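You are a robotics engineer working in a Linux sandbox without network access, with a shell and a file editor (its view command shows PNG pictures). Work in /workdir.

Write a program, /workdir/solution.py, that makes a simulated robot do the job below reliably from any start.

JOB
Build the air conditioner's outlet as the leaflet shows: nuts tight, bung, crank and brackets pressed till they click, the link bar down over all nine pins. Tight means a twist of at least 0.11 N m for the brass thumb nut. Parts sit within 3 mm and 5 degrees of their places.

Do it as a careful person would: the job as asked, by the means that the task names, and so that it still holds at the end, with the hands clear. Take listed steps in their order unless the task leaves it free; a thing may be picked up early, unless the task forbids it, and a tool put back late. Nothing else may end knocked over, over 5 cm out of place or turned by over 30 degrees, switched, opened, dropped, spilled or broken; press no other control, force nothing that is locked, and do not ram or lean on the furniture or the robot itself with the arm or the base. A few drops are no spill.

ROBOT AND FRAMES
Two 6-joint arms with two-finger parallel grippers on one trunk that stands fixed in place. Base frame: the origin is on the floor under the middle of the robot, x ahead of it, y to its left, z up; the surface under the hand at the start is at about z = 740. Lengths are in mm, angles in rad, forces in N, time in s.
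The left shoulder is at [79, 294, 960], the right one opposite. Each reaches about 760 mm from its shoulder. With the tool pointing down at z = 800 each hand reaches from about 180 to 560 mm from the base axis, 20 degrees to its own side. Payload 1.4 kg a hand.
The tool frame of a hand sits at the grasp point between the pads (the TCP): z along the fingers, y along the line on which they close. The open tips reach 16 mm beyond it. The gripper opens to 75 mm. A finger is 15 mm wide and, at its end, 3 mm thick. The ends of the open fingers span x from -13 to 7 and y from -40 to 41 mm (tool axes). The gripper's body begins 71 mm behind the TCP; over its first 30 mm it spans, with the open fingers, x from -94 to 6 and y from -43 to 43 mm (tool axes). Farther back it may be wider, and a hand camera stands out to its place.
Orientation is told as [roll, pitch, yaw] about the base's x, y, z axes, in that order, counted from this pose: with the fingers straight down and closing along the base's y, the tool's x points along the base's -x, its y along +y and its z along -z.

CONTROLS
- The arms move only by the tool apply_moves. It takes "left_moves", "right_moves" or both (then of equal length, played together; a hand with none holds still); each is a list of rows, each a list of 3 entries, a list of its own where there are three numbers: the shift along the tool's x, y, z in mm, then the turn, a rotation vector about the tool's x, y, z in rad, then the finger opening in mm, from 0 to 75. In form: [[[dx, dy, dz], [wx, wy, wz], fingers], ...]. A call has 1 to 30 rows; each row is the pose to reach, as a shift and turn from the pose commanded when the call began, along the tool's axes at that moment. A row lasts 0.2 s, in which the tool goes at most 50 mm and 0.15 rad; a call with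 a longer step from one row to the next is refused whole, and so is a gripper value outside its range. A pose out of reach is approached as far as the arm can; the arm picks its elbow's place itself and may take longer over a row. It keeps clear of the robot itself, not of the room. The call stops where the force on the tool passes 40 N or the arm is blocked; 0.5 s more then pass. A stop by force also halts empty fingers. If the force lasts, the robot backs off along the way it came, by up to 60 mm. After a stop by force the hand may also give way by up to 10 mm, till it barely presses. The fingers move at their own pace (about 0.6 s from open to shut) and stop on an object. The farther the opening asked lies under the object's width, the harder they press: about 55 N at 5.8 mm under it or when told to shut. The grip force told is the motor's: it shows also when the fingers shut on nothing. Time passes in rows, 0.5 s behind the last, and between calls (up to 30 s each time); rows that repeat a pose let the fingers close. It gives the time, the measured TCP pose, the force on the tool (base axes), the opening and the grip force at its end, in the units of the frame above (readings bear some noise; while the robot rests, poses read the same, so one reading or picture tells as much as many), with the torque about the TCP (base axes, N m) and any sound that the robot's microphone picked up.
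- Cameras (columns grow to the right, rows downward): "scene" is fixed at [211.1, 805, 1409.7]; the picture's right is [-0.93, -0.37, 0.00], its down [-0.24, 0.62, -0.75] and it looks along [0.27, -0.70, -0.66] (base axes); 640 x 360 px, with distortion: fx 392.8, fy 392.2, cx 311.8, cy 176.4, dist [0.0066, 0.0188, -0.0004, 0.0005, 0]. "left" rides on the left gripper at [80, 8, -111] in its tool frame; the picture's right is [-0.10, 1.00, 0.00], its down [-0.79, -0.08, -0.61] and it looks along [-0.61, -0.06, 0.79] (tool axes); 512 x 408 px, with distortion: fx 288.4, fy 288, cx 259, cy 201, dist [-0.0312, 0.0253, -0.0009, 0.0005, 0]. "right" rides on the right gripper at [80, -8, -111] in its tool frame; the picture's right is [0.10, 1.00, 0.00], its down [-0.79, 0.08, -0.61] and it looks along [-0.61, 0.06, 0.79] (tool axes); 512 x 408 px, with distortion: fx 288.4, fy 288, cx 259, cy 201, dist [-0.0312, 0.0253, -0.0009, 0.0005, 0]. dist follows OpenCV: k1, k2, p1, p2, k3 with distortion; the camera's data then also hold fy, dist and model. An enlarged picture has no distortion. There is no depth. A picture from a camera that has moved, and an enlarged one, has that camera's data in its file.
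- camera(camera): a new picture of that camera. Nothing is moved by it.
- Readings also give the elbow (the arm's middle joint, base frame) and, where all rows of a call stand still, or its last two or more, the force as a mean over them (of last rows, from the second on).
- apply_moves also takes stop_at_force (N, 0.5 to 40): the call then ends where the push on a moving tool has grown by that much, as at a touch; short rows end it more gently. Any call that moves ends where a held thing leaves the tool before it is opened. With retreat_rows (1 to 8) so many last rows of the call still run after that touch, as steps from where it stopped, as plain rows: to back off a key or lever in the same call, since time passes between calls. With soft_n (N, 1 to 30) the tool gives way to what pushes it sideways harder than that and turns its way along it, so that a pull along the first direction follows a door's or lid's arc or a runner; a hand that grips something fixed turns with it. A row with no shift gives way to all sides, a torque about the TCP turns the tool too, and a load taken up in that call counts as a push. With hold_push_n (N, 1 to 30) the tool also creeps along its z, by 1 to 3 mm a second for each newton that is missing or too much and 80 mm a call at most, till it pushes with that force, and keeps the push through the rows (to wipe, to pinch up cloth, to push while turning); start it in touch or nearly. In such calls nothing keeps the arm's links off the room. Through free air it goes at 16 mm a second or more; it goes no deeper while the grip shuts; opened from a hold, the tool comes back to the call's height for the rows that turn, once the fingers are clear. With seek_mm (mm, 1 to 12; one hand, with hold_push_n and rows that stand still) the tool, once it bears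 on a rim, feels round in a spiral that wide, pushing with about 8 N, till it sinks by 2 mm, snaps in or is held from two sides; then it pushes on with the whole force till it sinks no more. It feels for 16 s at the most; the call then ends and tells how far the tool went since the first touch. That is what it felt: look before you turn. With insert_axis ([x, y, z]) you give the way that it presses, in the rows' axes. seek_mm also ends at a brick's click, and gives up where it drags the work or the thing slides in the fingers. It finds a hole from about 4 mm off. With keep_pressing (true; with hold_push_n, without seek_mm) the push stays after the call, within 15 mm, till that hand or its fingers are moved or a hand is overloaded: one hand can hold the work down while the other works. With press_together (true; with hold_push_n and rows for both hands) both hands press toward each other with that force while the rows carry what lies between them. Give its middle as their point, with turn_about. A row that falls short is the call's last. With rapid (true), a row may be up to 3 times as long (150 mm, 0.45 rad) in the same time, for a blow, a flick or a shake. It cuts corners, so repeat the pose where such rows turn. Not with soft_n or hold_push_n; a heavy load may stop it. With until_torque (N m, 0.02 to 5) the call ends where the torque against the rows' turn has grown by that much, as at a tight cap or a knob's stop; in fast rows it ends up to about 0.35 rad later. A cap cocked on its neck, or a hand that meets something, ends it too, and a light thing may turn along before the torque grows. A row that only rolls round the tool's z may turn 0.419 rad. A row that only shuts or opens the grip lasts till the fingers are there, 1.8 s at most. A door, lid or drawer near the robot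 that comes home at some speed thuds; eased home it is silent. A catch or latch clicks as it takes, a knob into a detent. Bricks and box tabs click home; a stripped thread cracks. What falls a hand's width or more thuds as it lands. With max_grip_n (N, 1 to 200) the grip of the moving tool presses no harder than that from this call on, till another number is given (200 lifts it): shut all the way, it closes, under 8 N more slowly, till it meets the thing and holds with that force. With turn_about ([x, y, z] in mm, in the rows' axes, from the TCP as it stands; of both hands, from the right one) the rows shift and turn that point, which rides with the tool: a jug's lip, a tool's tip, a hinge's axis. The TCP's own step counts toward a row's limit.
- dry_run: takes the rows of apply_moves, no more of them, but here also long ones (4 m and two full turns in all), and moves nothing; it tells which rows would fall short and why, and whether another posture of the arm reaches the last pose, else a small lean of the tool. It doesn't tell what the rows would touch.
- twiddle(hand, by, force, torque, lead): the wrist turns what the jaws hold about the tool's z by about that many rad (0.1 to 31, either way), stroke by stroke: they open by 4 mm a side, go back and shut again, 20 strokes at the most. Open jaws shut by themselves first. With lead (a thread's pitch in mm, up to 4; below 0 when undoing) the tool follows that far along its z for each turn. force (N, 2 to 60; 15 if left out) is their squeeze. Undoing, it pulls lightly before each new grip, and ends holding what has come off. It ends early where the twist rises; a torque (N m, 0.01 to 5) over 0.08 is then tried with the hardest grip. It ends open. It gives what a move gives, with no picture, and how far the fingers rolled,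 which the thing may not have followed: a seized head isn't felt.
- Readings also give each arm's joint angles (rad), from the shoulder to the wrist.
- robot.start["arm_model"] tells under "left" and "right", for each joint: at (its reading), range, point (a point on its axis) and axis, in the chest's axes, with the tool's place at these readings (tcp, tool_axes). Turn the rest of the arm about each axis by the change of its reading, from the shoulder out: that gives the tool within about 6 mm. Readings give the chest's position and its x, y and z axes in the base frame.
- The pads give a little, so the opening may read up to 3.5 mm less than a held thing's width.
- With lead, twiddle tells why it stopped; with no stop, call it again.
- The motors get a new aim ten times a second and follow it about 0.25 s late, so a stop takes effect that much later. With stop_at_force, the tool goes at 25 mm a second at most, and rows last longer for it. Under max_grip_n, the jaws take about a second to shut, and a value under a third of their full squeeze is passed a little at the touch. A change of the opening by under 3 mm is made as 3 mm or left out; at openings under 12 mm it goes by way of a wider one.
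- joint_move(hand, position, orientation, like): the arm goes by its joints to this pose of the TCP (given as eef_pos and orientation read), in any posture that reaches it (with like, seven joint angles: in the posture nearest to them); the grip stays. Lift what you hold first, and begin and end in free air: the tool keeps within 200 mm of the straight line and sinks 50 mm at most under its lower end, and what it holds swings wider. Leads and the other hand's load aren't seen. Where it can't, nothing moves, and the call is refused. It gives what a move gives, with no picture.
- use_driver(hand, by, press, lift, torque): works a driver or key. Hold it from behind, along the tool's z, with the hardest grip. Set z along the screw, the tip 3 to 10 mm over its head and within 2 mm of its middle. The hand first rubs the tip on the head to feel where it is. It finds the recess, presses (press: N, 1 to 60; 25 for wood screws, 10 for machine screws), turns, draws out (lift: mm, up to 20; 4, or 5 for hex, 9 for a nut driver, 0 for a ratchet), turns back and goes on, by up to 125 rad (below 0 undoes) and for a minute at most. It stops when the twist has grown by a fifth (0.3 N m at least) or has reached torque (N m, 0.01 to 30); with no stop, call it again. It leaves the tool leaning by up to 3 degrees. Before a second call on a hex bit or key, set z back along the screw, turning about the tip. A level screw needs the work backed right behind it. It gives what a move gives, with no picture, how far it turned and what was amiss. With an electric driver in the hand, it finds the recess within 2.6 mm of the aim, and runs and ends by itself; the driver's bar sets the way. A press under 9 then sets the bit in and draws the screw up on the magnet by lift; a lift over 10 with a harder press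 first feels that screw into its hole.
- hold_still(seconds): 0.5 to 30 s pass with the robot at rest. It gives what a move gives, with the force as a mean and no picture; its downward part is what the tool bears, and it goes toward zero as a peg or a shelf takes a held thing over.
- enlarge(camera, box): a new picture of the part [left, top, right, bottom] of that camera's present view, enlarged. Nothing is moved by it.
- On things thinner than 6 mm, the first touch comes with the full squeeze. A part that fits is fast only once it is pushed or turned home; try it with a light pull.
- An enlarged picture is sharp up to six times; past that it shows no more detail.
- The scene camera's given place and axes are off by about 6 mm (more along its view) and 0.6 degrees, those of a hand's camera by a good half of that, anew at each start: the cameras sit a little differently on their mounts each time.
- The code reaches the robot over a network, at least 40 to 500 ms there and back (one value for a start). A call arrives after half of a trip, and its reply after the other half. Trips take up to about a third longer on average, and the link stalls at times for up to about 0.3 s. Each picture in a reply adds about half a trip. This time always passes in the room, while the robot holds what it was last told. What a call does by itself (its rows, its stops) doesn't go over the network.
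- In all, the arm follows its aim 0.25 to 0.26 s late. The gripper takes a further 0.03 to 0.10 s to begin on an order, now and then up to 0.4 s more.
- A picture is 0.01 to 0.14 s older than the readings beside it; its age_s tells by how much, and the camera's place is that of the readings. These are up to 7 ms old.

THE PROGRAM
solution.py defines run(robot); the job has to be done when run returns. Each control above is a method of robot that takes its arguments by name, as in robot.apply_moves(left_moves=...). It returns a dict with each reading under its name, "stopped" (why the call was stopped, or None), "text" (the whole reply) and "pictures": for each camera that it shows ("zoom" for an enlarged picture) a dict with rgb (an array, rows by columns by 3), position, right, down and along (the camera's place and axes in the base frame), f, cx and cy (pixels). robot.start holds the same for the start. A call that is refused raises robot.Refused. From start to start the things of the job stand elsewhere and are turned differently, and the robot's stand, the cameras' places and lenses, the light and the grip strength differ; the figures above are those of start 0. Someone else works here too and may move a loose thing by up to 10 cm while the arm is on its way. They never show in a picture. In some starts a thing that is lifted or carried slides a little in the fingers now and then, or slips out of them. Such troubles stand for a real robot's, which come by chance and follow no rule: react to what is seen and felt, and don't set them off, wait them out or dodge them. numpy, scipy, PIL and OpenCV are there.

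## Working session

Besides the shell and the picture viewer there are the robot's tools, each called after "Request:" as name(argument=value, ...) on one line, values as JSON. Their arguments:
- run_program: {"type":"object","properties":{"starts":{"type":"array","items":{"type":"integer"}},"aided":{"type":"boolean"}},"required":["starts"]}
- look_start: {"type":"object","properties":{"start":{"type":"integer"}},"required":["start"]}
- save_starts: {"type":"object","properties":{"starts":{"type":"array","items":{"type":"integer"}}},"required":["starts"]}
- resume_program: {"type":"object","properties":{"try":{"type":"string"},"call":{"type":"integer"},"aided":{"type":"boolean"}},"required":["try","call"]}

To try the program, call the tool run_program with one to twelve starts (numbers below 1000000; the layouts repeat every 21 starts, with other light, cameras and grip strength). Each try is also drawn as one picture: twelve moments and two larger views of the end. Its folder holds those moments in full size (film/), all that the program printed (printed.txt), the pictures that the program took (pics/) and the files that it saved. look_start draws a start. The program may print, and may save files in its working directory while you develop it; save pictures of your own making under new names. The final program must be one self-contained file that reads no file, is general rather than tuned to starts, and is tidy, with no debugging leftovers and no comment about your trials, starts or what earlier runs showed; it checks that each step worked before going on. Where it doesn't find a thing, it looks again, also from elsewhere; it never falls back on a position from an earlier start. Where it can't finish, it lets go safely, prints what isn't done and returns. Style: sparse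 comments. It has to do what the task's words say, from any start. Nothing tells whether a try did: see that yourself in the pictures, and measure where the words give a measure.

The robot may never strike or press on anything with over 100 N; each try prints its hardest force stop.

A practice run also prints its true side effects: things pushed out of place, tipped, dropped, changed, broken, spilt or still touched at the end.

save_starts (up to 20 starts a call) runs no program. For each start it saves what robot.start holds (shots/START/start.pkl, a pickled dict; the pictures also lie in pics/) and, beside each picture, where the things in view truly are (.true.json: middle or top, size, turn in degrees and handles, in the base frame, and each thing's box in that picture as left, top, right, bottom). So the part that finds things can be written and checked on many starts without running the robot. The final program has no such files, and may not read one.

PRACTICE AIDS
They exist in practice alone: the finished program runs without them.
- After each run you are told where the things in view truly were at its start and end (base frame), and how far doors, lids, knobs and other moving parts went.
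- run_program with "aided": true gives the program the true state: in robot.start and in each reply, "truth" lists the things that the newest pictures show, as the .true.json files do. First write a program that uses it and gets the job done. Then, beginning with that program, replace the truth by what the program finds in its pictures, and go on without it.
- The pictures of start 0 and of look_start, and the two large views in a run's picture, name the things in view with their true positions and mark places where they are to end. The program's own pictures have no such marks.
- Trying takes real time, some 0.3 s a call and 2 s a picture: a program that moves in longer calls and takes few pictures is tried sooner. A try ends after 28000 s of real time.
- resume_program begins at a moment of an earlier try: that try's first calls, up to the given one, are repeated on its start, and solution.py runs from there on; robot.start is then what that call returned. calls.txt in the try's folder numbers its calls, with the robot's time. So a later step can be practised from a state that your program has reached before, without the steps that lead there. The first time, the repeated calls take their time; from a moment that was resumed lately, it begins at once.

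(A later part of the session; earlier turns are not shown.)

```bash
cd /workdir && cat src/plan.py
```

```text
# ---------------------------------------------------------------- room for the gripper

def skin(rings, step):
    """Points on the sides of a solid."""
    pts = []
    for a, b in zip(rings, rings[1:]):
        for t in np.linspace(0, 1, int(np.linalg.norm(b - a, axis=1).max() / step) + 2):
            ring = a + (b - a) * t
            for p, q in zip(ring, np.roll(ring, -1, 0)):
                pts += list(np.linspace(p, q, int(np.linalg.norm(q - p) / step) + 1, endpoint=False))
    return np.array(pts)


def gripper_cloud():
    """Points on the shut gripper, the side that each opens to, and the grade of berth that it needs."""
    groups = [(skin(s, (4, 7, 12)[i % 3]), 1 - 2 * (i // 3), i % 3) for i, s in enumerate(finger_solids(0))]
    bulk = [block(-96, 8, -46, 46, -92, -52), block(-96, 8, -1, 1, -53, -52), block(-75, -13, -30, 30, -195, -92),
            [level(oblong(62, 86, -22, 22), -103), level(oblong(66, 98, -22, 22), -122), level(oblong(40, 80, -22, 22), -150)],
            block(0, 60, -8, 8, -128, -116)]
    groups += [(skin(s, 15), 0, 2) for s in bulk]
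    return (np.vstack([g[0] for g in groups]).astype(np.float32),
            *(np.concatenate([np.full(len(g[0]), g[k]) for g in groups]) for k in (1, 2)))


CLOUD, CLOUD_SIDE, CLOUD_GRADE = gripper_cloud()
BERTHS = ((1, 0.8), (3, 2.5), (6, 7), (14, 22), (26, 28))


class Relief:
    """The height of what stands at each place, grown by each berth (sideways, upwards)."""

    def __init__(self, things, low=(-100, -760), high=(1020, 820), floor=TABLE, extra=None):
        self.low = vec(*low)
        self.height = np.full(tuple(np.subtract(high, low)), floor, np.float32)
        for shape, T, grow in things:
            for rings, (normals, offsets) in zip(shape.solids, shape.hulls):
                normals = normals @ T[:3, :3].T
                self.add(apply(T, np.vstack(rings)), normals, offsets + normals @ T[:3, 3], grow)
            if shape.well is not None:
                cv2.fillConvexPoly(self.height, np.int32((apply(T, shape.well)[:, :2] - self.low)[:, ::-1] * 16), TABLE + 4, shift=4)
        if extra is not None:
            self.height = np.maximum(self.height, extra(self))
        grown, maps, last = self.height, [], 0
        for aside, above in BERTHS:
            grown, last = cv2.dilate(grown, disc(aside - last)), aside
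            maps.append(grown + above)
        self.maps = np.array(maps)

    def add(self, corners, normals, offsets, grow):
        at = np.clip(np.floor(corners[:, :2].min(0) - self.low - grow - 1), 0, None).astype(int)
        to = np.clip(np.ceil(corners[:, :2].max(0) - self.low + grow + 2), 0, None).astype(int)
        part = self.height[at[0]:to[0], at[1]:to[1]]
        if part.size:
            mask = np.zeros(part.shape, np.uint8)
            cv2.fillConvexPoly(mask, cv2.convexHull(np.int32((corners[:, :2] - self.low - at)[:, ::-1] * 16)), 1, shift=4)
            top, roofs = np.full(part.shape, -1e4, np.float32), normals[:, 2] > 0.3
            planes = (offsets[roofs] - (np.argwhere(mask) + self.low + at) @ normals[roofs, :2].T) / normals[roofs, 2]
            top[mask > 0] = planes.min(1, initial=corners[:, 2].max())
            np.maximum(part, cv2.dilate(top, disc(grow)), part)

    def cells(self, pts):
        i = np.clip((pts[..., :2] - (self.low - 0.5).astype(np.float32)).astype(np.int32), 0, np.array(self.height.shape) - 1)
        return i[..., 0], i[..., 1]

    def over(self, pts, grade):
        """How far the lowest of the points lies over its berth."""
        return (pts[..., 2] - self.maps[(grade,) + self.cells(pts)]).min(-1)

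    def room(self, Ts, openings, more=0, least=0):
        """The same for the gripper at each of the tool poses."""
        out = np.zeros(len(Ts))
        grade = np.clip(CLOUD_GRADE + more, least, len(BERTHS) - 1)
        for i in range(0, len(Ts), 500):
            T = Ts[i:i + 500].astype(np.float32)
            half = (np.broadcast_to(openings, len(Ts))[i:i + 500, None, None] * CLOUD_SIDE[:, None] / 2).astype(np.float32)
            out[i:i + 500] = self.over(CLOUD @ T[:, :3, :3].transpose(0, 2, 1) + T[:, None, :3, 3] + half * T[:, None, :3, 1], grade)
        return out


# ---------------------------------------------------------------- grips

ALL_ROUND = range(0, 180, 15)
STANDING, LYING = np.eye(4), rot_y(math.pi / 2)
PADS = (((0, 0, 8.5), 0.0), ((1, 0, 12.5), 0.3), ((3, 0, 14), 0.8))
# Where a part can be held: the point between the pads, about how wide it is there,
# the headings of the closing line in the given axes, and a cost.
HOLDS = {
    BUNG: [((0, 0, 13.5), 17, STANDING, [90], 0), ((0, 0, 15), 17, STANDING, [90], 0.3)],
    NUT: [((0, 0, 9.8), 19.8, STANDING, [90], 0)],
    MOTOR: [((0, 0, z), 28.2, STANDING, range(60, 121, 10), c) for z, c in ((11, 0), (15.5, 0.6))] +
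           [((0, 0, 27.5), 5, STANDING, ALL_ROUND, 2)],
    CRANK: [((0, 0, z), 13, STANDING, (0, 30, 60, 84, 96, 120, 150), 0) for z in (13, 17, 21, 29)] + [((0, 0, 17.5), 35, LYING, [0], 2)] +
           [((x, 7.55, 32), 28.1, STANDING, [90], 1.2 + abs(x) / 3) for x in (-1, 0, 1)],
    BRACKET: [((x, 0, z), 30, STANDING, [90], abs(x) / 5) for x in (-2, 0, 2) for z in (19, 28)] +
             [((0, y, z), 11.8, STANDING, [0], c) for y, z, c in ((0, 18, 0), (10, 28, 0.5), (-10, 28, 0.5))] +
             [((x, y * s, z), w, LYING, [90 + a * s for a in angles], 2) for x in (-1.5, 1.5) for s in (1, -1)
              for y, z, w, angles in ((0, 22.6, 38.5, (30, 40)), (2.6, 18.2, 41.5, (53, 63)), (7, 17.5, 35, (90,)))],
    VANE: [((0, y, z), 2.5, STANDING, [0], abs(y) / 30) for y, z in ((2, 46), (-3, 42), (-8, 40), (-13, 38), (-18, 35), (11, 42), (15, 36))] +
          [((0, 17, z), 4.4, STANDING, ALL_ROUND, 7) for z in (60, 62.3)] +
          [((0, -1.7, z), 46.2, STANDING, [90], 1.5) for z in (25, 35)] + [((0, 0, 4.5), 7.8, STANDING, range(0, 180, 30), 3)],
    BAR: [((x, 0, z), w, STANDING, [a], c + abs(x) / 45) for x in (-111.5, -31.5, 48.5)
          for z, w, a, c in ((6, 13.9, 90, 0), (9, 23.4, 0, 0.6), (10, 23.4, 0, 1))],
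    LOUVRE: [((x, 0, 1), 42, STANDING, [90], abs(x) / 40) for x in range(-100, 101, 5)],
    BASE: [((x, RAIL_Y, 11), 22, STANDING, [90], abs(x) / 100) for x in range(-165, 100, 40)] +
          [((x, 61.8, 15), 3.2, STANDING, [90], 0.5 + abs(x) / 100) for x in range(-165, 100, 40)] +
          [((x, y, 11), 18, STANDING, [0], 2.5) for x, y in SOCKETS]}
SPARES = (14.0, 9.0, 6.0, 4.5)
NUT_OPENING = 29.0
# How far over its seat a part may be when the fingers open.
LEFT_AT = {BUNG: -1.5, MOTOR: 1.5, NUT: 5.0, CRANK: -1.0, VANE: 1.0, BAR: 1.0, BRACKET: -1.5, LOUVRE: 1.0}


class Grips:
    """Every way to hold a kind of part, as tool poses in the part's axes."""

    def __init__(self, kind):
        self.kind, self._clear = kind, {}
        rows = []
        for centre, nominal, axes, headings, cost in HOLDS[kind]:
            pts = kind.shape.points[np.linalg.norm(kind.shape.points - centre, axis=1) < 130]
            for yaw in [a - 90 + flip for a in headings for flip in (0, 180)[:2 if kind.turn == 360 else 1]]:
                for pitch in sorted({*range(-180, 180, 10), -135, -45, 45, 55, 65, 135}) if kind in SMALL else range(-50, 51, 5):
                    for pad, extra in PADS:
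                        G = pose(centre) @ axes @ aimed((0, 0, 0), yaw, pitch) @ pose(-vec(*pad))
                        local = apply(inv(G), pts)
                        near = local[np.abs(local[:, 1]) < nominal / 2 + 25]
                        low, high = self.shut(near)
                        if abs(high - low - nominal) < 1.2:
                            extra += 1.5 * any(abs(np.ptp(self.shut(near - 2 * way)) - nominal) > 1.2 for way in (UP, -G[2, :3]))
                            G = G @ shift(y=(low + high) / 2)
                            span = 2 * np.abs(local[:, 1] - (low + high) / 2).max()
                            rows.append((G, high - low, span, apply(G, pad), cost + extra))
        self.G, self.width, self.span, self.centre, self.cost = map(np.array, zip(*rows))

    @staticmethod
    def shut(pts):
        """Where the two pads meet these points, if they do so well inside their rims and nothing else is met."""
        x, y, z = pts.T
        depth = (-54, -33, -11.4, 16)
        rim = np.minimum(np.minimum(16 - z, 7 - x), (x - np.interp(z, depth, (-96, -49, -26, -5.5))) * 0.8)
        pad = (rim > 1.2) & (z > -11)
        if not pad.any():
            return 0, 0
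        low, high = y[pad].min(), y[pad].max()
        out = np.maximum(low - y, y - high)
        met = (rim > -0.6) & (z > -95) & (out > np.interp(z, (-50, -49, -33, -11.4), (-99, 3, 2, 0.5)))
        return (0, 0) if met.any() else (low, high)

    def clear(self, T):
        """For each grip, the width that the fingers must open past to come down over the part at T; inf if none will do."""
        key = tuple(np.round(T[2, :3], 2))
        if key not in self._clear:
            R = pose(R=T[:3, :3])
            Ts, clear = R @ self.G, np.full(len(self.G), np.inf)
            own = Relief([(self.kind.shape, R, 0)], (-240, -240), (240, 240), -1000)
            for widths in (self.width, self.span):
                k = np.flatnonzero((Ts[:, 2, 2] < -0.3) & (np.abs(Ts[:, 2, 1]) < 0.45) & (clear == np.inf) & (widths < 62))
                k = k[own.room(Ts[k], widths[k] + SPARES[2]) > 0]
                clear[k] = widths[k]
            self._clear[key] = clear
        return self._clear[key]


def upright(kind, T):
    """A round part's pose, spun so that its x leans up as far as it can."""
    return T @ rot_z(math.atan2(T[2, 1], T[2, 0])) if kind.turn == 0 and abs(T[2, 2]) < 0.95 else T


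def likenesses(kind):
    return [rot_z(a * DEG) for a in range(0, 360, kind.turn or 15)]


Site = collections.namedtuple('Site', 'T anchor entry cost')
Leg = collections.namedtuple('Leg', 'hand G width centre site onto cost first_clear last_clear index')


class Planner:
    """Finds grips, places to change the grip at, and ways through the air."""

    def __init__(self, scene):
        self.scene, self.belief, self.grips, self.shunned = scene, scene.belief, functools.lru_cache(Grips), []
        feet = Shape([rod(64, 800, 1400, root(hand)[:2]) for hand in SIDE], step=500)
        self.body = Relief([(BEAM, np.eye(4), 0), (feet, np.eye(4), 0)], high=(200, 820), floor=0)

    def relief(self, but=None):
        things = [(BEAM, np.eye(4), 0)]
        for t in sorted(self.scene.standing(but), key=lambda t: t.kind not in BOARDS):
            known = t.seat is not None or t in self.belief.things
            things.append((t.kind.shape, t.T, 8 if t.kind is LEAFLET else 0 if known else 4))
        return Relief(things, extra=self.strange)

    def spread(self, relief, grid):
        """A map on the scene's coarse grid, brought to the relief's."""
        M = np.array([[CELL, 0, GRID_Y[0] - relief.low[1]], [0, CELL, GRID_X[0] - relief.low[0]]])
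        return cv2.warpAffine(grid.astype(np.uint8), M, relief.height.shape[::-1]) > 0

    def strange(self, relief):
        """Things that are no part of the job are given a hand's width."""
        return TABLE + np.float32(45) * self.spread(relief, self.scene.strange)

    def postures(self, hand, Ts):
        x = self.belief.x[self.belief.part(hand)]
        return joints(hand, inv(about(root(hand), x[Belief.ROOT])) @ Ts) - x[:6]

    def reach(self, hand, Ts, rise=45):
        return np.minimum(slack(self.postures(hand, Ts)), slack(self.postures(hand, raised(Ts, rise))))

    def allowed(self, hand, Ts, openings):
        """Whether the robot, which goes by its own readings, takes these poses to be clear of its body."""
        ok = Ts[:, 0, 3] > 340
        k = np.flatnonzero(~ok)
        if len(k):
            read = np.array([forward(hand, q) for q in self.postures(hand, Ts[k])])
            ok[k] = self.body.room(read, np.broadcast_to(openings, len(Ts))[k], least=2) > 0
        return ok

    def price(self, relief, hand, Ts, widths, clears, weight=1.0):
        """What it costs to hold something with each of these tool poses; inf where it can't be done."""
        ease = self.reach(hand, Ts)
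        cost = weight * (np.arccos(np.clip(-Ts[:, 2, 2], -1, 1)) / 0.75) ** 2 + np.interp(ease, (0.045, 0.1, 0.17), (2.3, 0.6, 0))
        cost[ease < 0.045] = np.inf
        for openings, more, fine in ((clears + SPARES[3], 0, np.inf), (widths, 0, np.inf), (clears + SPARES[2], 0, 1.0),
                                     (clears + SPARES[0], 0, 0.5), (clears + SPARES[1], 1, 0.7)):
            k = np.flatnonzero(cost < np.inf)
            cost[k[relief.room(Ts[k], openings[k], more) < 0]] += fine
        k = np.flatnonzero(cost < np.inf)
        cost[k[~self.allowed(hand, Ts[k], clears[k] + SPARES[0])]] = np.inf
        return cost

    def prices(self, relief, kind, T, only=None, weight=1.0):
        """For each hand and grip, the price with the part at T and which likeness of it has that."""
        grips, like = self.grips(kind), np.array(likenesses(kind))
        cost = np.full((len(SIDE), len(grips.G), len(like)), np.inf)
        clears = np.array([grips.clear(T @ S) for S in like]).T
        for h, hand in enumerate(SIDE):
            g, s = np.nonzero((clears < np.inf) & (True if only is None else only[h][:, None]))
            if len(g) and shoulder_distance(hand, T[:3, 3]) < 800:
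                cost[h, g, s] = self.price(relief, hand, T @ like[s] @ grips.G[g], grips.width[g], clears[g, s], weight)
        return cost.min(2), cost.argmin(2)

    def possible(self, arm, T):
        """Whether the tool can go there with what it holds."""
        return self.reach(arm.hand, T[None], 20)[0] > 0.005 and self.relief().room(T[None], arm.grip_width)[0] > -3.5

    def opening(self, thing, T, clear):
        """How wide the fingers may open around the part with the tool at T."""
        relief = self.relief(thing)
        return min(clear + next((s for s in SPARES if relief.room(T[None], clear + s)[0] > 0), SPARES[-1]), 75)

    def way(self, arm, goal, opening):
        """Postures that lead up, across and down to the goal."""
        relief, hand, widest = self.relief(), arm.hand, max(opening, arm.width)

        def room(Ts):
            over = relief.room(Ts, widest, 4)
            if arm.held:
                load = apply(arm.held.T, arm.held.kind.shape.points[::5])
                over = np.minimum(over, relief.over(load @ Ts[:, :3, :3].transpose(0, 2, 1) + Ts[:, None, :3, 3], 4))
            return over

        def within(q):
            return np.clip(q, Q_LOW + 0.035, Q_HIGH - 0.035)

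        ends = np.array([arm.pose(), goal])
        up, down = ([within(joints(hand, arm.aim(raised(T, rise)))) for rise in np.linspace(0, need, math.ceil(need / 25) + 1)]
                    for T, need in zip(ends, np.clip(-room(ends), 0, 150)))
        best = None
        for back, out in ((0, 0), (0.1, 0), (0, 0.25), (0.2, 0), (0.1, 0.45), (0.35, 0), (0.3, 0.45), (0.5, 0)):
            across = within(np.linspace(up[-1], down[-1], 24) - vec(0, back, out, -out / 2, 0, 0))
< truncated lines 272-281 >
...ide):
        """Tool poses from which the camera has a free view of p, each from another side, the best first."""
        relief, eye = self.relief(), self.belief.mount(hand)[:3, 3]
        rows = [(aimed(p, yaw, pitch) @ pose(-vec(*spot)), cost + abs(pitch - 15) / 40)
                for spot, cost in (((15, 0, 70), 1.5 * wide), ((20, 0, 130), 0.7), ((60, 0, 200), 1.8 - wide))
                for yaw in range(-180, 180, 20) for pitch in range(-20, 61, 10)]
        Ts, cost = map(np.array, zip(*rows))
        q = self.postures(hand, Ts)
        cost += 0.25 * np.abs(q[:, 5]) + 8 * np.maximum(0.2 - slack(q), 0)
        ok = slack(q) > 0.08
        ok[ok] = relief.room(Ts[ok], 75, 3) > 0
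        ok[ok] = self.allowed(hand, Ts[ok], 85)
        rays = Ts[:, :3, :3] @ eye + Ts[:, :3, 3] - p
        cost += 2 * (relief.over(p + rays[:, None] * np.linspace(0.2, 1, 25)[:, None], 3) < -22)
        chosen = []
        for i in np.flatnonzero(ok)[np.argsort(cost[ok])]:
            chosen += [i] * all(unit(rays[i]) @ unit(rays[j]) < 0.92 for j in chosen)
        return list(Ts[chosen[:4]])

    def pull(self, thing, moves):
        """The hand, the pose of its shut fingertips on the thing, and the first of the moves that they can make with it."""
        relief, without, middle = self.relief(), self.relief(thing), thing.middle()
        tips = CLOUD[(CLOUD[:, 2] > 10) & (CLOUD_GRADE == 0)]
        turns = [aimed((0, 0, 0), yaw, pitch, roll) for yaw in range(-180, 180, 15)
                 for pitch in (-30, -15, 0, 15, 30, 40, 48, 55) for roll in (0, -25, 25, -40, 40, -52, 52)]
        turns = np.array([pose(-min(apply(R, tips), key=lambda p: p[2])) @ R for R in turns if tilt(R) < 62 * DEG])
        options = []
        for aside in level(np.vstack([(0, 0), circle(0.42 * thing.kind.radius, 8)]), 0):
            cells = relief.cells(middle + aside + level(circle(2, 6), 0))
            top = relief.height[cells]
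            if np.ptp(top) < 1.5 and (top > without.height[cells] + 2).all():
                Ts = shift(*(middle + aside)[:2], top.max() + 1.5) @ turns
                for hand in SIDE:
                    cost = self.price(relief, hand, Ts, np.zeros(len(Ts)), np.full(len(Ts), -SPARES[3]))
                    options += [(cost[i], hand, Ts[i], aside) for i in np.argsort(cost)[:20] if cost[i] < np.inf]
        for move in moves:
            def askew(aside):
                return np.linalg.norm(aside - unit(move) * max(aside @ unit(move), 0)) / 8

            for _, hand, T, _ in sorted(options, key=lambda o: o[0] + askew(o[3])):
                Ts = np.array([pose(move * share) @ T for share in (0.25, 0.5, 0.75, 1)])
                if self.reach(hand, Ts).min() > 0.03 and without.room(Ts, 0).min() > 0:
                    return hand, T, move

    def grippable(self, thing, T):
        return self.prices(self.relief(thing), thing.kind, upright(thing.kind, T))[0].min() < np.inf

    def shifts(self, thing):
        """Moves over free ground that bring a part to where it is easier to grip, the best first."""
        relief, kind, options = self.relief(thing), thing.kind, []
        pts = apply(thing.T, kind.shape.points[::3])
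        pts = pts[pts[:, 2] > pts[:, 2].min() + 3.5]
        for move in level(np.vstack([circle(far, 12) for far in (25, 50, 80)]), 0):
            p = thing.middle() + move
            if relief.over(np.vstack([pts + move * share for share in (0.4, 0.6, 0.8, 1)]), 0) > 0 and self.scene.inside(p) > 35:
                cost = self.prices(relief, kind, pose(move) @ upright(kind, thing.T))[0]
                far = shoulder_distance(nearest_hand(p), p)
                if cost.min() < np.inf or 580 < far < shoulder_distance(nearest_hand(p), p - move) - 15:
                    ease = np.log1p(np.isfinite(cost).sum()) - min(cost.min(), 20)
                    options.append((np.linalg.norm(move) / 60 + far / 150 - ease, move))
        return [move for _, move in sorted(options, key=lambda o: o[0])]

    @contextlib.contextmanager
    def drawn_in(self, far):
        """The scene as it would be with the base that much nearer, and the rack pushed along by it."""
        scene = self.scene
        with self.belief.trial():
            scene.base.T = shift(-far) @ scene.base.T
            for rack in scene.all(RACK):
                push = max(RACK.high[1] + BASE.high[1] - abs(apply(inv(scene.base.T), rack.middle())[1]), 0)
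                for thing in [rack] + scene.loose(BAR) + scene.loose(LOUVRE):
                    thing.T = shift(-push * (far > 0)) @ thing.T
            yield

    def shortfall(self, thing, goal, margin=0):
        """By how much the base lies too far away for the part to be put in its place."""
        for far in range(0, 150, 6):
            with self.drawn_in(far - margin):
                if thing.kind not in SMALL and self.grippable(thing, thing.T):
                    served = self.leg(thing, goal)
                else:
                    served = self.grippable(thing, raised(self.world(goal), LEFT_AT[thing.kind]))
            if served:
                return far
        return 0

    def last_shortfall(self):
        """The same for the louvre, which asks most of the arms' reach, once all else is in place."""
        scene, things, last = self.scene, self.scene.things, TASKS[-1]
        scene.things = [t for t in things if t.kind not in SMALL + (BAR,)] + [Thing(t.kind, seat=t.seat) for t in TASKS[:-1]]
        far = [self.shortfall(t, Site(last.seat, scene.base, last.entry, 0), 6) for t in scene.loose(last.kind)]
        scene.things = things
        return sum(far)

    def haul(self, far):
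        """The hand and the grip with which the base is best slid that much nearer."""
        base, grips = self.scene.base, self.grips(BASE)
        cost = grips.cost
        for share in (0, 1):
            with self.drawn_in(share * far):
                cost = cost + self.prices(self.relief(base), BASE, base.T)[0]
        h, g = np.unravel_index(cost.argmin(), cost.shape)
        return (list(SIDE)[h], grips.G[g], grips.width[g]) if cost[h, g] < np.inf else None

    def stroke(self, nut, centre):
        """The hand, pitch, pad point and the two yaws of the longest clockwise stroke about centre."""
        relief, yaws, best = self.relief(nut), np.arange(-360, 360, 5), (0, None)
        for hand in [h for h in SIDE if shoulder_distance(h, centre) < 760]:
            for pitch in range(0, 51, 5):
                for pad, extra in PADS:
                    Ts = np.array([aimed(centre, yaw, pitch) @ pose(-vec(*pad)) for yaw in yaws[:72]])
                    ok = self.reach(hand, Ts, 25) > 0.07
                    ok[ok] = relief.room(Ts[ok], NUT_OPENING) > 0
                    edges = np.flatnonzero(np.diff(np.concatenate([[0], ok, ok, [0]]))).reshape(-1, 2)
                    for first, end in edges:
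                        worth = min(yaws[end - 1] - yaws[first], 180) - 1.5 * pitch - 30 * extra + 200
                        if worth > best[0] and end - first > 5:
                            middle, half = (yaws[end - 1] + yaws[first]) / 2, min(yaws[end - 1] - yaws[first], 180) / 2
                            best = worth, (hand, pitch, vec(*pad), middle + half, middle - half)
        return best[1]

    def clearings(self, relief, radius):
        """Flat, free spots before each arm and between them."""
        height = relief.height
        edge = cv2.dilate(height, disc(1)) > cv2.erode(height, disc(1)) + 0.3
        inland = cv2.erode(self.scene.table().astype(np.uint8), disc(36 / CELL)) > 0
        fit_for = self.spread(relief, self.scene.bare & inland) & (height == TABLE)
        for thing in self.scene.things:
            if thing.kind in BOARDS:
                fit_for |= np.abs(height - thing.T[2, 3] - BOARDS[thing.kind]) < 0.4
                for x, y, r, _ in HOLLOWS.get(thing.kind, ()):
                    i, j = relief.cells(apply(thing.T, (x, y, 0)))
                    edge[i - r:i + r, j - r:j + r] = True
        free = cv2.distanceTransform((fit_for & ~edge).astype(np.uint8), cv2.DIST_L2, 3)
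        away = cv2.distanceTransform((height < TABLE + 24).astype(np.uint8), cv2.DIST_L2, 3)
        cells = np.argwhere((free > radius)[::4, ::4]) * 4
        worth = np.minimum(free, radius + 15)[tuple(cells.T)] + 0.5 * np.minimum(away, 110)[tuple(cells.T)]
        spots = []
        for wish in [(x, y * s) for x, y in ((330, 300), (450, 300), (330, 70), (450, 70)) for s in (1, -1)] * bool(len(cells)):
            i, j = cells[(worth - 0.4 * np.linalg.norm(cells + relief.low - wish, axis=1)).argmax()]
            spot = vec(*(relief.low + (i, j)), height[i, j])
            spots += [spot] * all(np.linalg.norm(spot - s) > 40 for s in spots)
        return spots

    def sites(self, relief, kind, T, spare_seats):
        """Where a part that lies at T could be set down to be taken anew."""
        sites = []
        yaws = [rot_z(a * DEG) for a in range(0, 360, 30)]
        if kind is VANE:
            holes = [(b, shift(x, y, 5)) for b in self.scene.all(VANE_BLOCK) for x, y in VANE_NESTS]
            for anchor, at in holes + [(self.scene.base, seat) for seat in spare_seats]:
                sites += [Site(at @ yaw, anchor, 10, 0.5) for yaw in yaws]
        if kind is BRACKET:
            sites += [Site(shift(115, y, 4.7) @ rot_z(math.pi / 2), b, 10.3, 0.3) for b in self.scene.all(PARTS_BLOCK) for y in (-25, 25)]
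        rests = kind.rests[:{CRANK: 3, BRACKET: 2, MOTOR: 1, BUNG: 2, NUT: 2, VANE: 3}.get(kind, 0)]
        if not kind.turn:
            # A round part that is let go a little aslant rights itself.
            rests = rests + [kind.set_down(rot_y(10 * DEG))]
        level = pose(R=upright(kind, T)[:3, :3])
        if kind in SMALL and level[2, 2] < 0.7 and all(np.linalg.norm(level[2, :3] - r[2, :3]) > 0.15 for r in rests):
            rests = rests + [kind.set_down(level)]
        for spot in self.clearings(relief, 0.6 * kind.radius + 4) if rests else ():
            for rest in rests:
                stands = rest[2, 2] > 0.99
                fee = ({VANE: 9, BRACKET: 2} if stands else {BUNG: 3, NUT: 3, VANE: 3}).get(kind, 0.5)
                sites += [Site(pose(spot) @ yaw @ rest, None, 0, fee)
                          for yaw in yaws[:(kind.turn // 30 or 1) if stands else None]]
        pts = kind.shape.points[::3]
        return [s for s in sites for p in [apply(self.world(s), pts)]
                if relief.over(p[p[:, 2] > p[:, 2].min() + s.entry + 3.5], 1) > 0]

    def home(self, thing):
        """The site at which the part lies now."""
        board = next((t for t, inside in self.scene.beneath(thing.middle()) if inside > 0), None)
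        if board is None or board.kind is RACK:
            return Site(thing.T, None, 0, 0)
        depth = TABLE + BOARDS[board.kind] - apply(thing.T, thing.kind.shape.corners)[:, 2].min()
        return Site(inv(board.T) @ thing.T, board, depth * (depth > 5 and thing.T[2, 2] > 0.98), 0)

    def refuges(self, arm, leg, home, spare_seats):
        """Legs to where the held part can be left the way up that it was; the best hole first, if that is better than any flat place."""
        thing, relief, was = arm.held, self.relief(), self.world(home)
        kind, options = thing.kind, []
        home = home._replace(cost=9 * (kind is VANE and not home.entry and was[2, 2] > 0.9) - 0.5)
        for site in [home] + self.sites(relief, kind, was, spare_seats):
            T = self.world(site)
            ontos = np.array([S for S in likenesses(kind) if (T @ S)[2, :3] @ was[2, :3] > 0.95])
            if len(ontos):
                widths = np.full(len(ontos), leg.width)
                cost = self.price(relief, arm.hand, T @ ontos @ inv(thing.T), widths, widths - leg.width + leg.first_clear)
                cost += site.cost + shoulder_distance(nearest_hand(T[:3, 3]), T[:3, 3]) / 100
                options.append(leg._replace(site=site, onto=ontos[cost.argmin()], cost=min(cost.min(), 50 + site.cost), last_clear=leg.first_clear))
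        options = sorted((o for o in options if o.cost < 40 or o.site is home), key=lambda o: o.cost)
        return options[:1] + [o for o in options[1:] if not o.site.entry][:1]

    @staticmethod
    def world(site):
        return site.T if site.anchor is None else site.anchor.T @ site.T

    def shun(self, leg):
        """A grip that has failed, and those much like it, cost more from now on."""
        self.shunned.append(leg.index)

    def leg(self, thing, goal, spare_seats=(), detours=True, give=0.0):
        """The first pick and place of the cheapest way to bring the part to the goal.

        With give, the fingertips may come to rest on what lies around the part, that much short of their grip."""
        kind, relief = thing.kind, self.relief(thing)
        grips, like = self.grips(kind), likenesses(kind)
        now, end = upright(kind, thing.T), self.world(goal)
        relief.maps[0] -= give
        first, first_like = self.prices(relief, kind, now)
        relief.maps[0] += give
        last, last_like = self.prices(relief, kind, raised(end, LEFT_AT[kind]), weight=4.0 if kind in CLICKING else 2.0)
        last += 2 * grips.cost * (kind in CLICKING)
        carry = grips.cost + 2.5 + np.zeros((len(SIDE), 1))
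        for h, g in self.shunned:
            carry[h] += 0.8 * (np.abs(grips.G - grips.G[g])[:, :3, :3].max((1, 2)) < 0.1)
        total, sites, there = [first + carry + last], [goal], [last_like]
        if total[0].min() > 9 and detours and first.min() < np.inf and last.min() < np.inf:
            between = self.sites(relief, kind, now, spare_seats)
            for only in (np.isfinite(first) | np.isfinite(last), None):
                if between and min(t.min() for t in total) > (9 if only is not None else 18):
                    cost, which = map(np.array, zip(*[self.prices(relief, kind, self.world(s), only) for s in between]))
                    fee = np.array([s.cost + sum(gap(self.world(s), T)[0] for T in (now, end)) / 700 for s in between])[:, None, None]
                    onward = (cost + carry + last).min((1, 2), keepdims=True) + fee
                    for _ in range(2 * (only is None)):
                        onward = np.minimum(onward, (cost + carry + (cost + onward).min(0)).min((1, 2), keepdims=True) + fee)
                    total, sites, there = total + list(first + carry + cost + onward), sites + between, there + list(which)
        s, h, g = np.unravel_index(np.argmin(total), np.shape(total))
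        if total[s][h, g] == np.inf:
            return None
        S, onto = inv(thing.T) @ now @ like[first_like[h, g]], like[there[s][h, g]]
        return Leg(list(SIDE)[h], S @ grips.G[g], grips.width[g], apply(S, grips.centre[g]), sites[s], onto @ inv(S),
                   total[s][h, g], grips.clear(thing.T @ S)[g], grips.clear(self.world(sites[s]) @ onto)[g], (h, g))
```

```bash
cd /workdir && sed -n 268,284p src/plan.py && cat t_plan.py && cat t_why.py && cat mk.sh && cat src/dbg.py
```

```text
                    for T, need in zip(ends, np.clip(-room(ends), 0, 150)))
        best = None
        for back, out in ((0, 0), (0.1, 0), (0, 0.25), (0.2, 0), (0.1, 0.45), (0.35, 0), (0.3, 0.45), (0.5, 0)):
            across = within(np.linspace(up[-1], down[-1], 24) - vec(0, back, out, -out / 2, 0, 0))
            read = np.array([forward(hand, q) for q in across])
            true = read @ np.array([self.belief.error(hand, q) for q in across])
            worst = min(room(true).min() + 8, self.body.room(read, widest, least=2).min())
            if slack(across).min() > -0.01 and (best is None or worst > best[0]):
                best = worst, list(across[[0, -1]]) * bool(back + out)
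                if worst > 0:
                    break
        return up[1:] + (best[1] if best else []) + down[::-1]

    def vantages(self, hand, p, wide):
        """Tool poses from which the camera has a free view of p, each from another side, the best first."""
        relief, eye = self.relief(), self.belief.mount(hand)[:3, 3]
        rows = [(aimed(p, yaw, pitch) @ pose(-vec(*spot)), cost + abs(pitch - 15) / 40)
from off import *
def scene(s):
    B=Belief(startof(runof(s))); S=Scene(B); K={k.name:k for k in KINDS}
    for n,T in pickle.load(open(f'v/scene{s}.pkl','rb')):
        if n in K: t=Thing(K[n],T); S.things.append(t); B.put(t,T,(1,)*6)
        else: setattr(S,n,T)
    FIX={3:(NUT,(507,-401,740),100),7:(NUT,(435,-279,740),200),19:(BUNG,(497,-248,744),0),10:(NUT,(242,-399,755),None),12:(NUT,(542,-150,755),None),6:(NUT,(391,-251,740),None)}
    if s in FIX:
        k,p,yaw=FIX[s]; t=min(S.all(k),key=lambda t:np.linalg.norm(t.T[:3,3]-p)); t.T=pose(p)@(k.rests[0] if yaw is None else rot_z(yaw*DEG)@k.rests[1])
    for t in S.things:
        if t.kind in SMALL and abs(t.T[2,2])>.98: t.T=shift(*t.T[:3,3])@rot_z(heading(t.T))@(np.eye(4) if t.T[2,2]>0 else rot_x(math.pi))
        if t.kind in SMALL:
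            r=min(t.kind.rests,key=lambda r:np.linalg.norm(r[2,:3]-upright(t.kind,t.T)[2,:3])); t.T=upright(t.kind,t.T); d=t.T@inv(r); t.T=pose(d[:3,3])@rot_z(heading(d))@r
            low=apply(t.T,t.kind.shape.corners)[:,2].min(); fl=min((f for f,_ in S.floors(t.middle())),key=lambda f:abs(f-low)); t.T=raised(t.T,fl-low)
        if t.kind in(BAR,LOUVRE): t.T=shift(*t.T[:2,3],758)@rot_z(heading(t.T))
    S.base=S.all(BASE)[0]; return S
def tilt(T): return math.acos(min(1,-T[2,2]))/DEG
def one(s):
    S=scene(s); P=Planner(S); P.grips=GR.get; out=[]; t0=time.time()
    def slide(far):
        plan=P.haul(far)
        if plan is None: return 'NOHAUL%d'%far
        with P.drawn_in(far): Ts=[(t,t.T) for t in S.things]
        for t,T in Ts: t.T=T
        return 'SLIDE(%d,%s,t%.0f,w%d)'%(far,plan[0][0],tilt(S.base.T@plan[1]),plan[2])
    far=P.last_shortfall()
    if far: out.append(slide(far+8))
    for kind,seats,entry in STEPS:
        for i,seat in enumerate(seats):
            goal=Site(seat,S.base,entry,0); L=S.loose(kind)
            if not L: out.append(kind.name+' NONE'); continue
            c=[P.leg(t,goal,detours=False) for t in L] if len(L)>1 else [None]
            t=min(zip(L,c),key=lambda tc:(tc[1].cost if tc[1] else 50)+gap(tc[0].T,P.world(goal))[0]/500-100*(tc[0].middle()[0]>S.base.T[0,3] and abs(apply(inv(S.base.T),tc[0].middle())[0])<205))[0]; txt=kind.name[:3]+':'
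            for n in range(7):
                leg=P.leg(t,goal,seats[i+1:])
                if leg is None:
                    far=P.shortfall(t,goal)
                    if far: txt+=slide(far+8)+' '; continue
                    plan=P.pull(t,P.shifts(t))
                    if plan is None: txt+='FAIL(@%s)'%t.T[:3,3].round(); break
                    txt+='DRAG(%s,t%.0f,%d,%d) '%(plan[0][0],tilt(plan[1]),*plan[2][:2]); t.T=pose(plan[2])@t.T
                    continue
                A=t.T@leg.G; t.T=P.world(leg.site)@leg.onto; txt+='%s%.0f/%.0f%s '%(leg.hand[0],tilt(A),tilt(t.T@leg.G),('p' if kind is VANE and 4<leg.width<9 else 'w' if kind in (VANE,BAR) and leg.width>20 else '')+('T' if kind is VANE and not leg.site.entry else ''))
                if leg.site is goal: break
            t.seat=seat; out.append(txt.strip().replace(' ',','))
    return f'{s} {time.time()-t0:.0f}s '+' '.join(out).replace(' van:',' ')
t0=time.time(); GR={k:Grips(k) for k in HOLDS}
if __name__=='__main__':
    from multiprocessing import Pool
    cv2.setNumThreads(1)
    for r in Pool(2).imap(one,[int(a) for a in sys.argv[1:]] or range(20)): print(r,flush=True)
from t_plan import *
K={k.name:k for k in KINDS}
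def dump(f):
    x,things,bare,strange,outline,goal=pickle.load(open(f,'rb')); B=Belief(startof(runof(0))); B.x=x; S=Scene(B); S.bare,S.strange,S.outline=bare,strange,outline
    for n,T,seat,it in things:
        t=Thing(K[n],T); t.seat=seat; S.things.append(t)
        if it: thing=t
        if seat is None and (it or t.kind not in SMALL): B.put(t,T,(1,)*6)
    S.base=S.all(BASE)[0]; return S,thing,goal
def why(P,t,T):
    rel=P.relief(t); g=P.grips(t.kind); like=likenesses(t.kind); out=[]
    for hand in SIDE:
        if shoulder_distance(hand,T[:3,3])>800: continue
        Ts,cl,w=[],[],[]
        for Sm in like:
            c=g.clear(T@Sm); k=c<np.inf; Ts+=list(T@Sm@g.G[k]); cl+=list(c[k]); w+=list(g.width[k])
        Ts,cl,w=map(np.array,(Ts,cl,w))
        if not len(Ts): out.append('noclear'); continue
        e=P.reach(hand,Ts); r=np.minimum(rel.room(Ts,cl+4.5),rel.room(Ts,w)); a=P.allowed(hand,Ts,cl+14)
        out.append('%s r%.0f n%d reach%d room%d both%d allowed%d bestroom%.1f bestease%.2f'%(hand[0],shoulder_distance(hand,T[:3,3]),len(Ts),(e>.045).sum(),(r>0).sum(),((e>.045)&(r>0)).sum(),((e>.045)&(r>0)&a).sum(),r[e>.045].max(initial=-99),e[r>0].max(initial=-9)))
    return ' | '.join(out)
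def pic(P,t,T,name,half=150):
    rel=P.relief(t); h=np.clip((rel.height-TABLE)*4+40,0,255).astype(np.uint8); im=cv2.cvtColor(h,cv2.COLOR_GRAY2BGR); im[~P.spread(rel,P.scene.table())&(h==40)]=(60,0,0)
    for r in t.kind.shape.solids: cv2.polylines(im,[cv2.convexHull(np.int32((apply(T,np.vstack(r))[:,:2]-rel.low)[:,::-1]))],True,(0,0,255),1)
    for hd in SIDE: cv2.line(im,tuple(np.int32(root(hd)[:2]-rel.low)[::-1].tolist()),tuple(np.int32(T[:2,3]-rel.low)[::-1].tolist()),(0,120,0),1)
    i,j=np.int32(T[:2,3]-rel.low); im=np.pad(im,((200,200),(200,200),(0,0)))[200+i-half:200+i+half,200+j-half:200+j+half][::-1,::-1].copy(); cv2.putText(im,name,(2,12),0,.45,(0,255,255),1); return im
if __name__=='__main__':
    ims=[]
    for s,k,p in ((2,BRACKET,(773,-267)),(3,BRACKET,(764,-384)),(7,CRANK,(605,-376)),(10,NUT,(226,-405)),(11,CRANK,(319,-305)),(14,BRACKET,(642,80)),(17,NUT,(438,-233)),(19,BRACKET,(652,7))):
        S=scene(s); P=Planner(S); P.grips=GR.get; t=min(S.all(k),key=lambda t:np.linalg.norm(t.T[:2,3]-p)); T=upright(k,t.T); print(s,k.name,T[:3,3].round(),T[2,:3].round(1),why(P,t,T)); ims.append(pic(P,t,T,f'{s} {k.name}'))
    for f in ('20/nogrip54','29/nogrip260','26/nogrip891','37/nogrip728'):
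        S,t,g=dump(f'runs/024_start{f}.pkl'); P=Planner(S); P.grips=GR.get; T=upright(t.kind,t.T); print(f,t.kind.name,T[:3,3].round(),T[2,:3].round(1),why(P,t,T),'\n    goal',why(P,t,S.base.T@g)); ims.append(pic(P,t,T,f))
    cv2.imwrite('v/a.jpg',np.vstack([np.hstack(ims[i:i+4]) for i in range(0,12,4)]))
#!/bin/bash
# ./mk.sh "{start:[steps]}"  -> debug build
python - "$1" <<'P'
import pickle,sys
only=eval(sys.argv[1] or '{}')
tab=[(pickle.load(open(f'/workdir/shots/{s%21}/start.pkl','rb')),v) for s,v in only.items()]
tab=[(st['left_eef_pos']+st['right_eef_pos'],v) for st,v in tab]
src=''.join(open(f'/workdir/src/{f}.py').read() for f in ('kin see parts belief arm scene plan job dbg '+__import__('os').environ.get('X','')).split())
if tab: src+=f"\ndef ONLY(st):\n    d,v=min(((np.abs(np.array(p)-(list(st['left_eef_pos'])+list(st['right_eef_pos']))).max(),v) for p,v in {tab}),key=lambda x:x[0])\n    return v if d<12 else None\n"
open('/workdir/solution.py','w').write(src)
P
python -m pyflakes solution.py 2>/dev/null; python -c "import ast;ast.parse(open('/workdir/solution.py').read())"


# ---- debug
import time as _time, traceback as _tb, pickle as _pk
np.set_printoptions(precision=1,suppress=True,linewidth=200)
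_OUT=open('out.txt','w'); _N=dict(pic=0,t=0,call=0,job=None); _print=print
def say(*a): _print('%4.0f c%d'%(_N['t'],_N['call']),*a,file=_OUT,flush=True)
def print(*a): say('PRINT',*a); _print(*a)
def _p(T): return '%s y%.0f t%.0f'%(T[:3,3],heading(T)/DEG,tilt(T)/DEG)
def _wrap(cls,name,before=None,after=None):
    f=getattr(cls,name)
    def g(*a,**k):
        if before: before(*a,**k)
        r=f(*a,**k)
        if after: after(r,*a,**k)
        return r
    setattr(cls,name,g)
def _note(r,arm,reply):
    _N['t']=reply['time']; _N['call']+=reply is not arm.robot.start
    ex=[l[:150] for l in reply['text'].split('\n') if not l.startswith(('left_','right_','chest','time','left joints','right joints','stops so far','picture','Picture')) and reply is not arm.robot.start]
    if ex or _N.get('press'): say('    !',arm.hand[0],'F',arm.force,'M',np.array(reply[arm.hand+'_ft_torque']).round(2).tolist(),'z%.1f'%arm.pose()[2,3],'w',arm.width,*ex)
_wrap(Arm,'note',None,_note)
class _TimeUp(BaseException): pass
def _look(v,arm,*a,**k):
    _N['pic']+=1; _N['call']+=1; v.n=_N['pic']; v.items=[]
    if v.n>_N.get('limit',900): raise _TimeUp()
_FITS=[]
_wrap(Arm,'look',None,_look)
def _snap(v):
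    im=(255*(v.raw[:,:,::-1]/255.)**.75).astype(np.uint8)
    for uv,good in v.items:
        for p in uv[::2]: cv2.circle(im,tuple(np.round(p*8).astype(int)),5,(0,255,0) if good else (0,0,255),-1,cv2.LINE_AA,3)
    cv2.putText(im,str(v.n),(4,400),0,.6,(0,255,255),1); cv2.imwrite('v%03d.jpg'%v.n,im,[cv2.IMWRITE_JPEG_QUALITY,80])
def _see(f,S,v,t,least=.55,slip=None):
    if _N.get('quiet') or least==0: return
    T=v.T@inv(S.belief.mount(v.hand))@t.T if t.held else t.T
    _C=inv(v.T); _FITS.append(dict(n=v.n,kind=t.kind.name,held=t.held,C=_C@(v.T@inv(S.belief.mount(v.hand))@f.T if t.held else f.T),cam=v.T,mount=S.belief.mount(v.hand),hand=v.hand,opening=v.opening,score=f.score,amount=f.amount,good=f.good,
        screens=[(next((k.name for k in KINDS if k.shape is s),'beam'),_C@To) for s,To in (() if t.held else S.screens(v,t,T))]))
    v.items.append((edge_points(t.kind.shape,v,T,screens=() if t.held else S.screens(v,t,T))[1],f.good)); _snap(v)
    say('    v%d'%v.n,'held' if t.held else 'see',t.kind.name,'%.2f/%d s%.0f'%(f.score,f.amount,f.surprise),f.update[2]/MM_DEG,'' if f.good else 'BAD')
_wrap(Scene,'see',None,_see)
def _study(r,S,V):
    _N['quiet']=0
    for t in S.things: say('  thing',t.kind.name,_p(t.T),'w%.2f'%t.worth)
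_wrap(Scene,'study',lambda *a:_N.update(quiet=1),_study)
_wrap(Scene,'examine',None,lambda r,S,v,t:say('  examine',t.kind.name,r,_p(t.T),'w%.2f'%t.worth))
_wrap(Scene,'forget',lambda S,t:say('  forget',t.kind.name,_p(t.T)))
_wrap(Belief,'match_fingers',None,lambda r,B,h,V:say('fingers',h,r,B.x[B.part(h,B.MOUNT)]/MM_DEG))
_wrap(Job,'fit',lambda J,t:say('FIT',t.kind.name,t.seat[:3,3],'cpu%.0f'%_time.process_time()),lambda r,J,t:say('FITTED',t.kind.name,'base',_p(J.scene.base.T)))
_wrap(Job,'carry',lambda J,t,l,*_:say(' carry',t.kind.name,l.hand,'w%.1f cost%.1f'%(l.width,l.cost),'from',_p(t.T@l.G),'to',_p(J.planner.world(l.site)@l.onto@l.G),l.site.anchor.kind.name if l.site.anchor else 'table'))
_wrap(Job,'place',lambda J,a,s,o:say(' place w',a.width,a.reply[a.hand+'_grip_force']),lambda r,J,a,s,o:say(' placed F',a.force))
_wrap(Job,'release',lambda J,a,c:say('   release w',a.width))
_wrap(Job,'pick',None,lambda r,J,a,t,l:say(' picked inhand',log(t.T@l.G)/MM_DEG))
_wrap(Arm,'trim',lambda a:say('      trim',(a.spun(a.read,a.ahead-a.lead)-a.sent)[:3,3],'%.1f'%(gap(a.read,a.sent)[1]/DEG)))
_wrap(Job,'read_seat',None,lambda r,J,a,t,g:say(' measure',t.kind.name,*([None] if r is None else (r[:3,3],Rotation.from_matrix(r[:3,:3]).as_euler('zyx',True)[::-1])),'ray',unit(apply(inv(J.scene.base.T)@a.pose(),(80,0,-111))-g[:3,3])*10,'base',J.scene.base.T[:2,3],'%.1f'%(heading(J.scene.base.T)/DEG)))
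_wrap(Planner,'stroke',None,lambda r,*a:say(' stroke',r))
_wrap(Arm,'press',lambda *a:_N.update(press=1),lambda *a:_N.update(press=0))
_wrap(Job,'put_down',lambda *a:say(' put_back'))
_wrap(Planner,'refuges',None,lambda r,P,*a:say(' refuges',[(_p(P.world(l.site)),l.site.entry,round(l.cost,1)) for l in r]))
_wrap(Planner,'haul',None,lambda r,P,far:say(' haul',far,r and (r[0],_p(P.scene.base.T@r[1]),r[2])))
_wrap(Job,'slide',lambda *a:_N.update(press=1),lambda *a:_N.update(press=0))
_wrap(Job,'survey',lambda *a:_N.update(press=0))
_wrap(Job,'watch',None,lambda r,J,a,an,g,*_:say('     at',(a.pose()@a.held.T-g)[:3,3],Rotation.from_matrix((a.pose()@a.held.T@inv(g))[:3,:3]).as_rotvec()/DEG,'F',a.force))
_misfit=misfit
def misfit(k,T,g):
    r=_misfit(k,T,g); say('   misfit',np.array(r)); return r
_play=Arm.play
def _pl(a,poses,opening=None,**how):
    r=_play(a,poses,opening,**how)
    if 'until_torque' in how: say('   turn',how,r,len(poses),'F',a.force,'M',a.reply[a.hand+'_ft_torque'],'w',a.width,a.reply[a.hand+'_grip_force'],'yaw%.0f'%(heading(a.pose()@DOWN)/DEG))
    return r
Arm.play=_pl
def run(robot):
    J=_N['job']=Job(robot)
    only=ONLY(robot.start) if 'ONLY' in globals() else None
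    if only and isinstance(only[0],str): EXPERIMENT(J,only[0]); only=only[1:]
    if only:
        keep=[id(z) for i in only for z in STEPS[i][1]]; fit0=J.fit; J.fit=lambda t: fit0(t) if id(t.seat) in keep else True; rc=J.recheck; J.recheck=lambda k: rc(k) if {4,5,6}<=set(only) else True
    fit1=J.fit
    def fit2(t):
        try: fit1(t)
        except Trouble:
            if t.kind not in (BUNG,NUT,BRACKET): raise
            print('SKIPPED',t.kind.name)
    J.fit=fit2
    try: J.run()
    except _TimeUp: print('TIME UP')
    except Exception: say(_tb.format_exc()); _print(_tb.format_exc()[-300:])
    _pk.dump(_FITS,open('fits.pkl','wb')); say('scales',J.belief.x[84:]*100)
    say('END cpu%.0f'%_time.process_time())
_leg=Planner.leg
_wrap(Planner,'shortfall',lambda *a:_N.update(nodump=1),lambda r,*a:(say(' shortfall',r),_N.update(nodump=0)))
_wrap(Planner,'pull',None,lambda r,P,t,m:say(' pull',t.kind.name,len(m),r and (r[0],_p(r[1]),r[2])))
_wrap(Job,'drag',lambda *a:_N.update(press=1),lambda *a:_N.update(press=0))
_wrap(Job,'search',lambda J,k:J.scene.missing(k) and say(' search',k.name),None)
def _lg(P,thing,goal,spare=(),detours=True,give=0):
    r=_leg(P,thing,goal,spare,detours,give)
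    if r is None and detours and not _N.get('nodump'): _pk.dump((P.belief.x,[(t.kind.name,t.T,t.seat,t is thing) for t in P.scene.things],P.scene.bare,P.scene.strange,P.scene.outline,goal.T),open('nogrip%d.pkl'%_N['call'],'wb'))
    return r
Planner.leg=_lg
```

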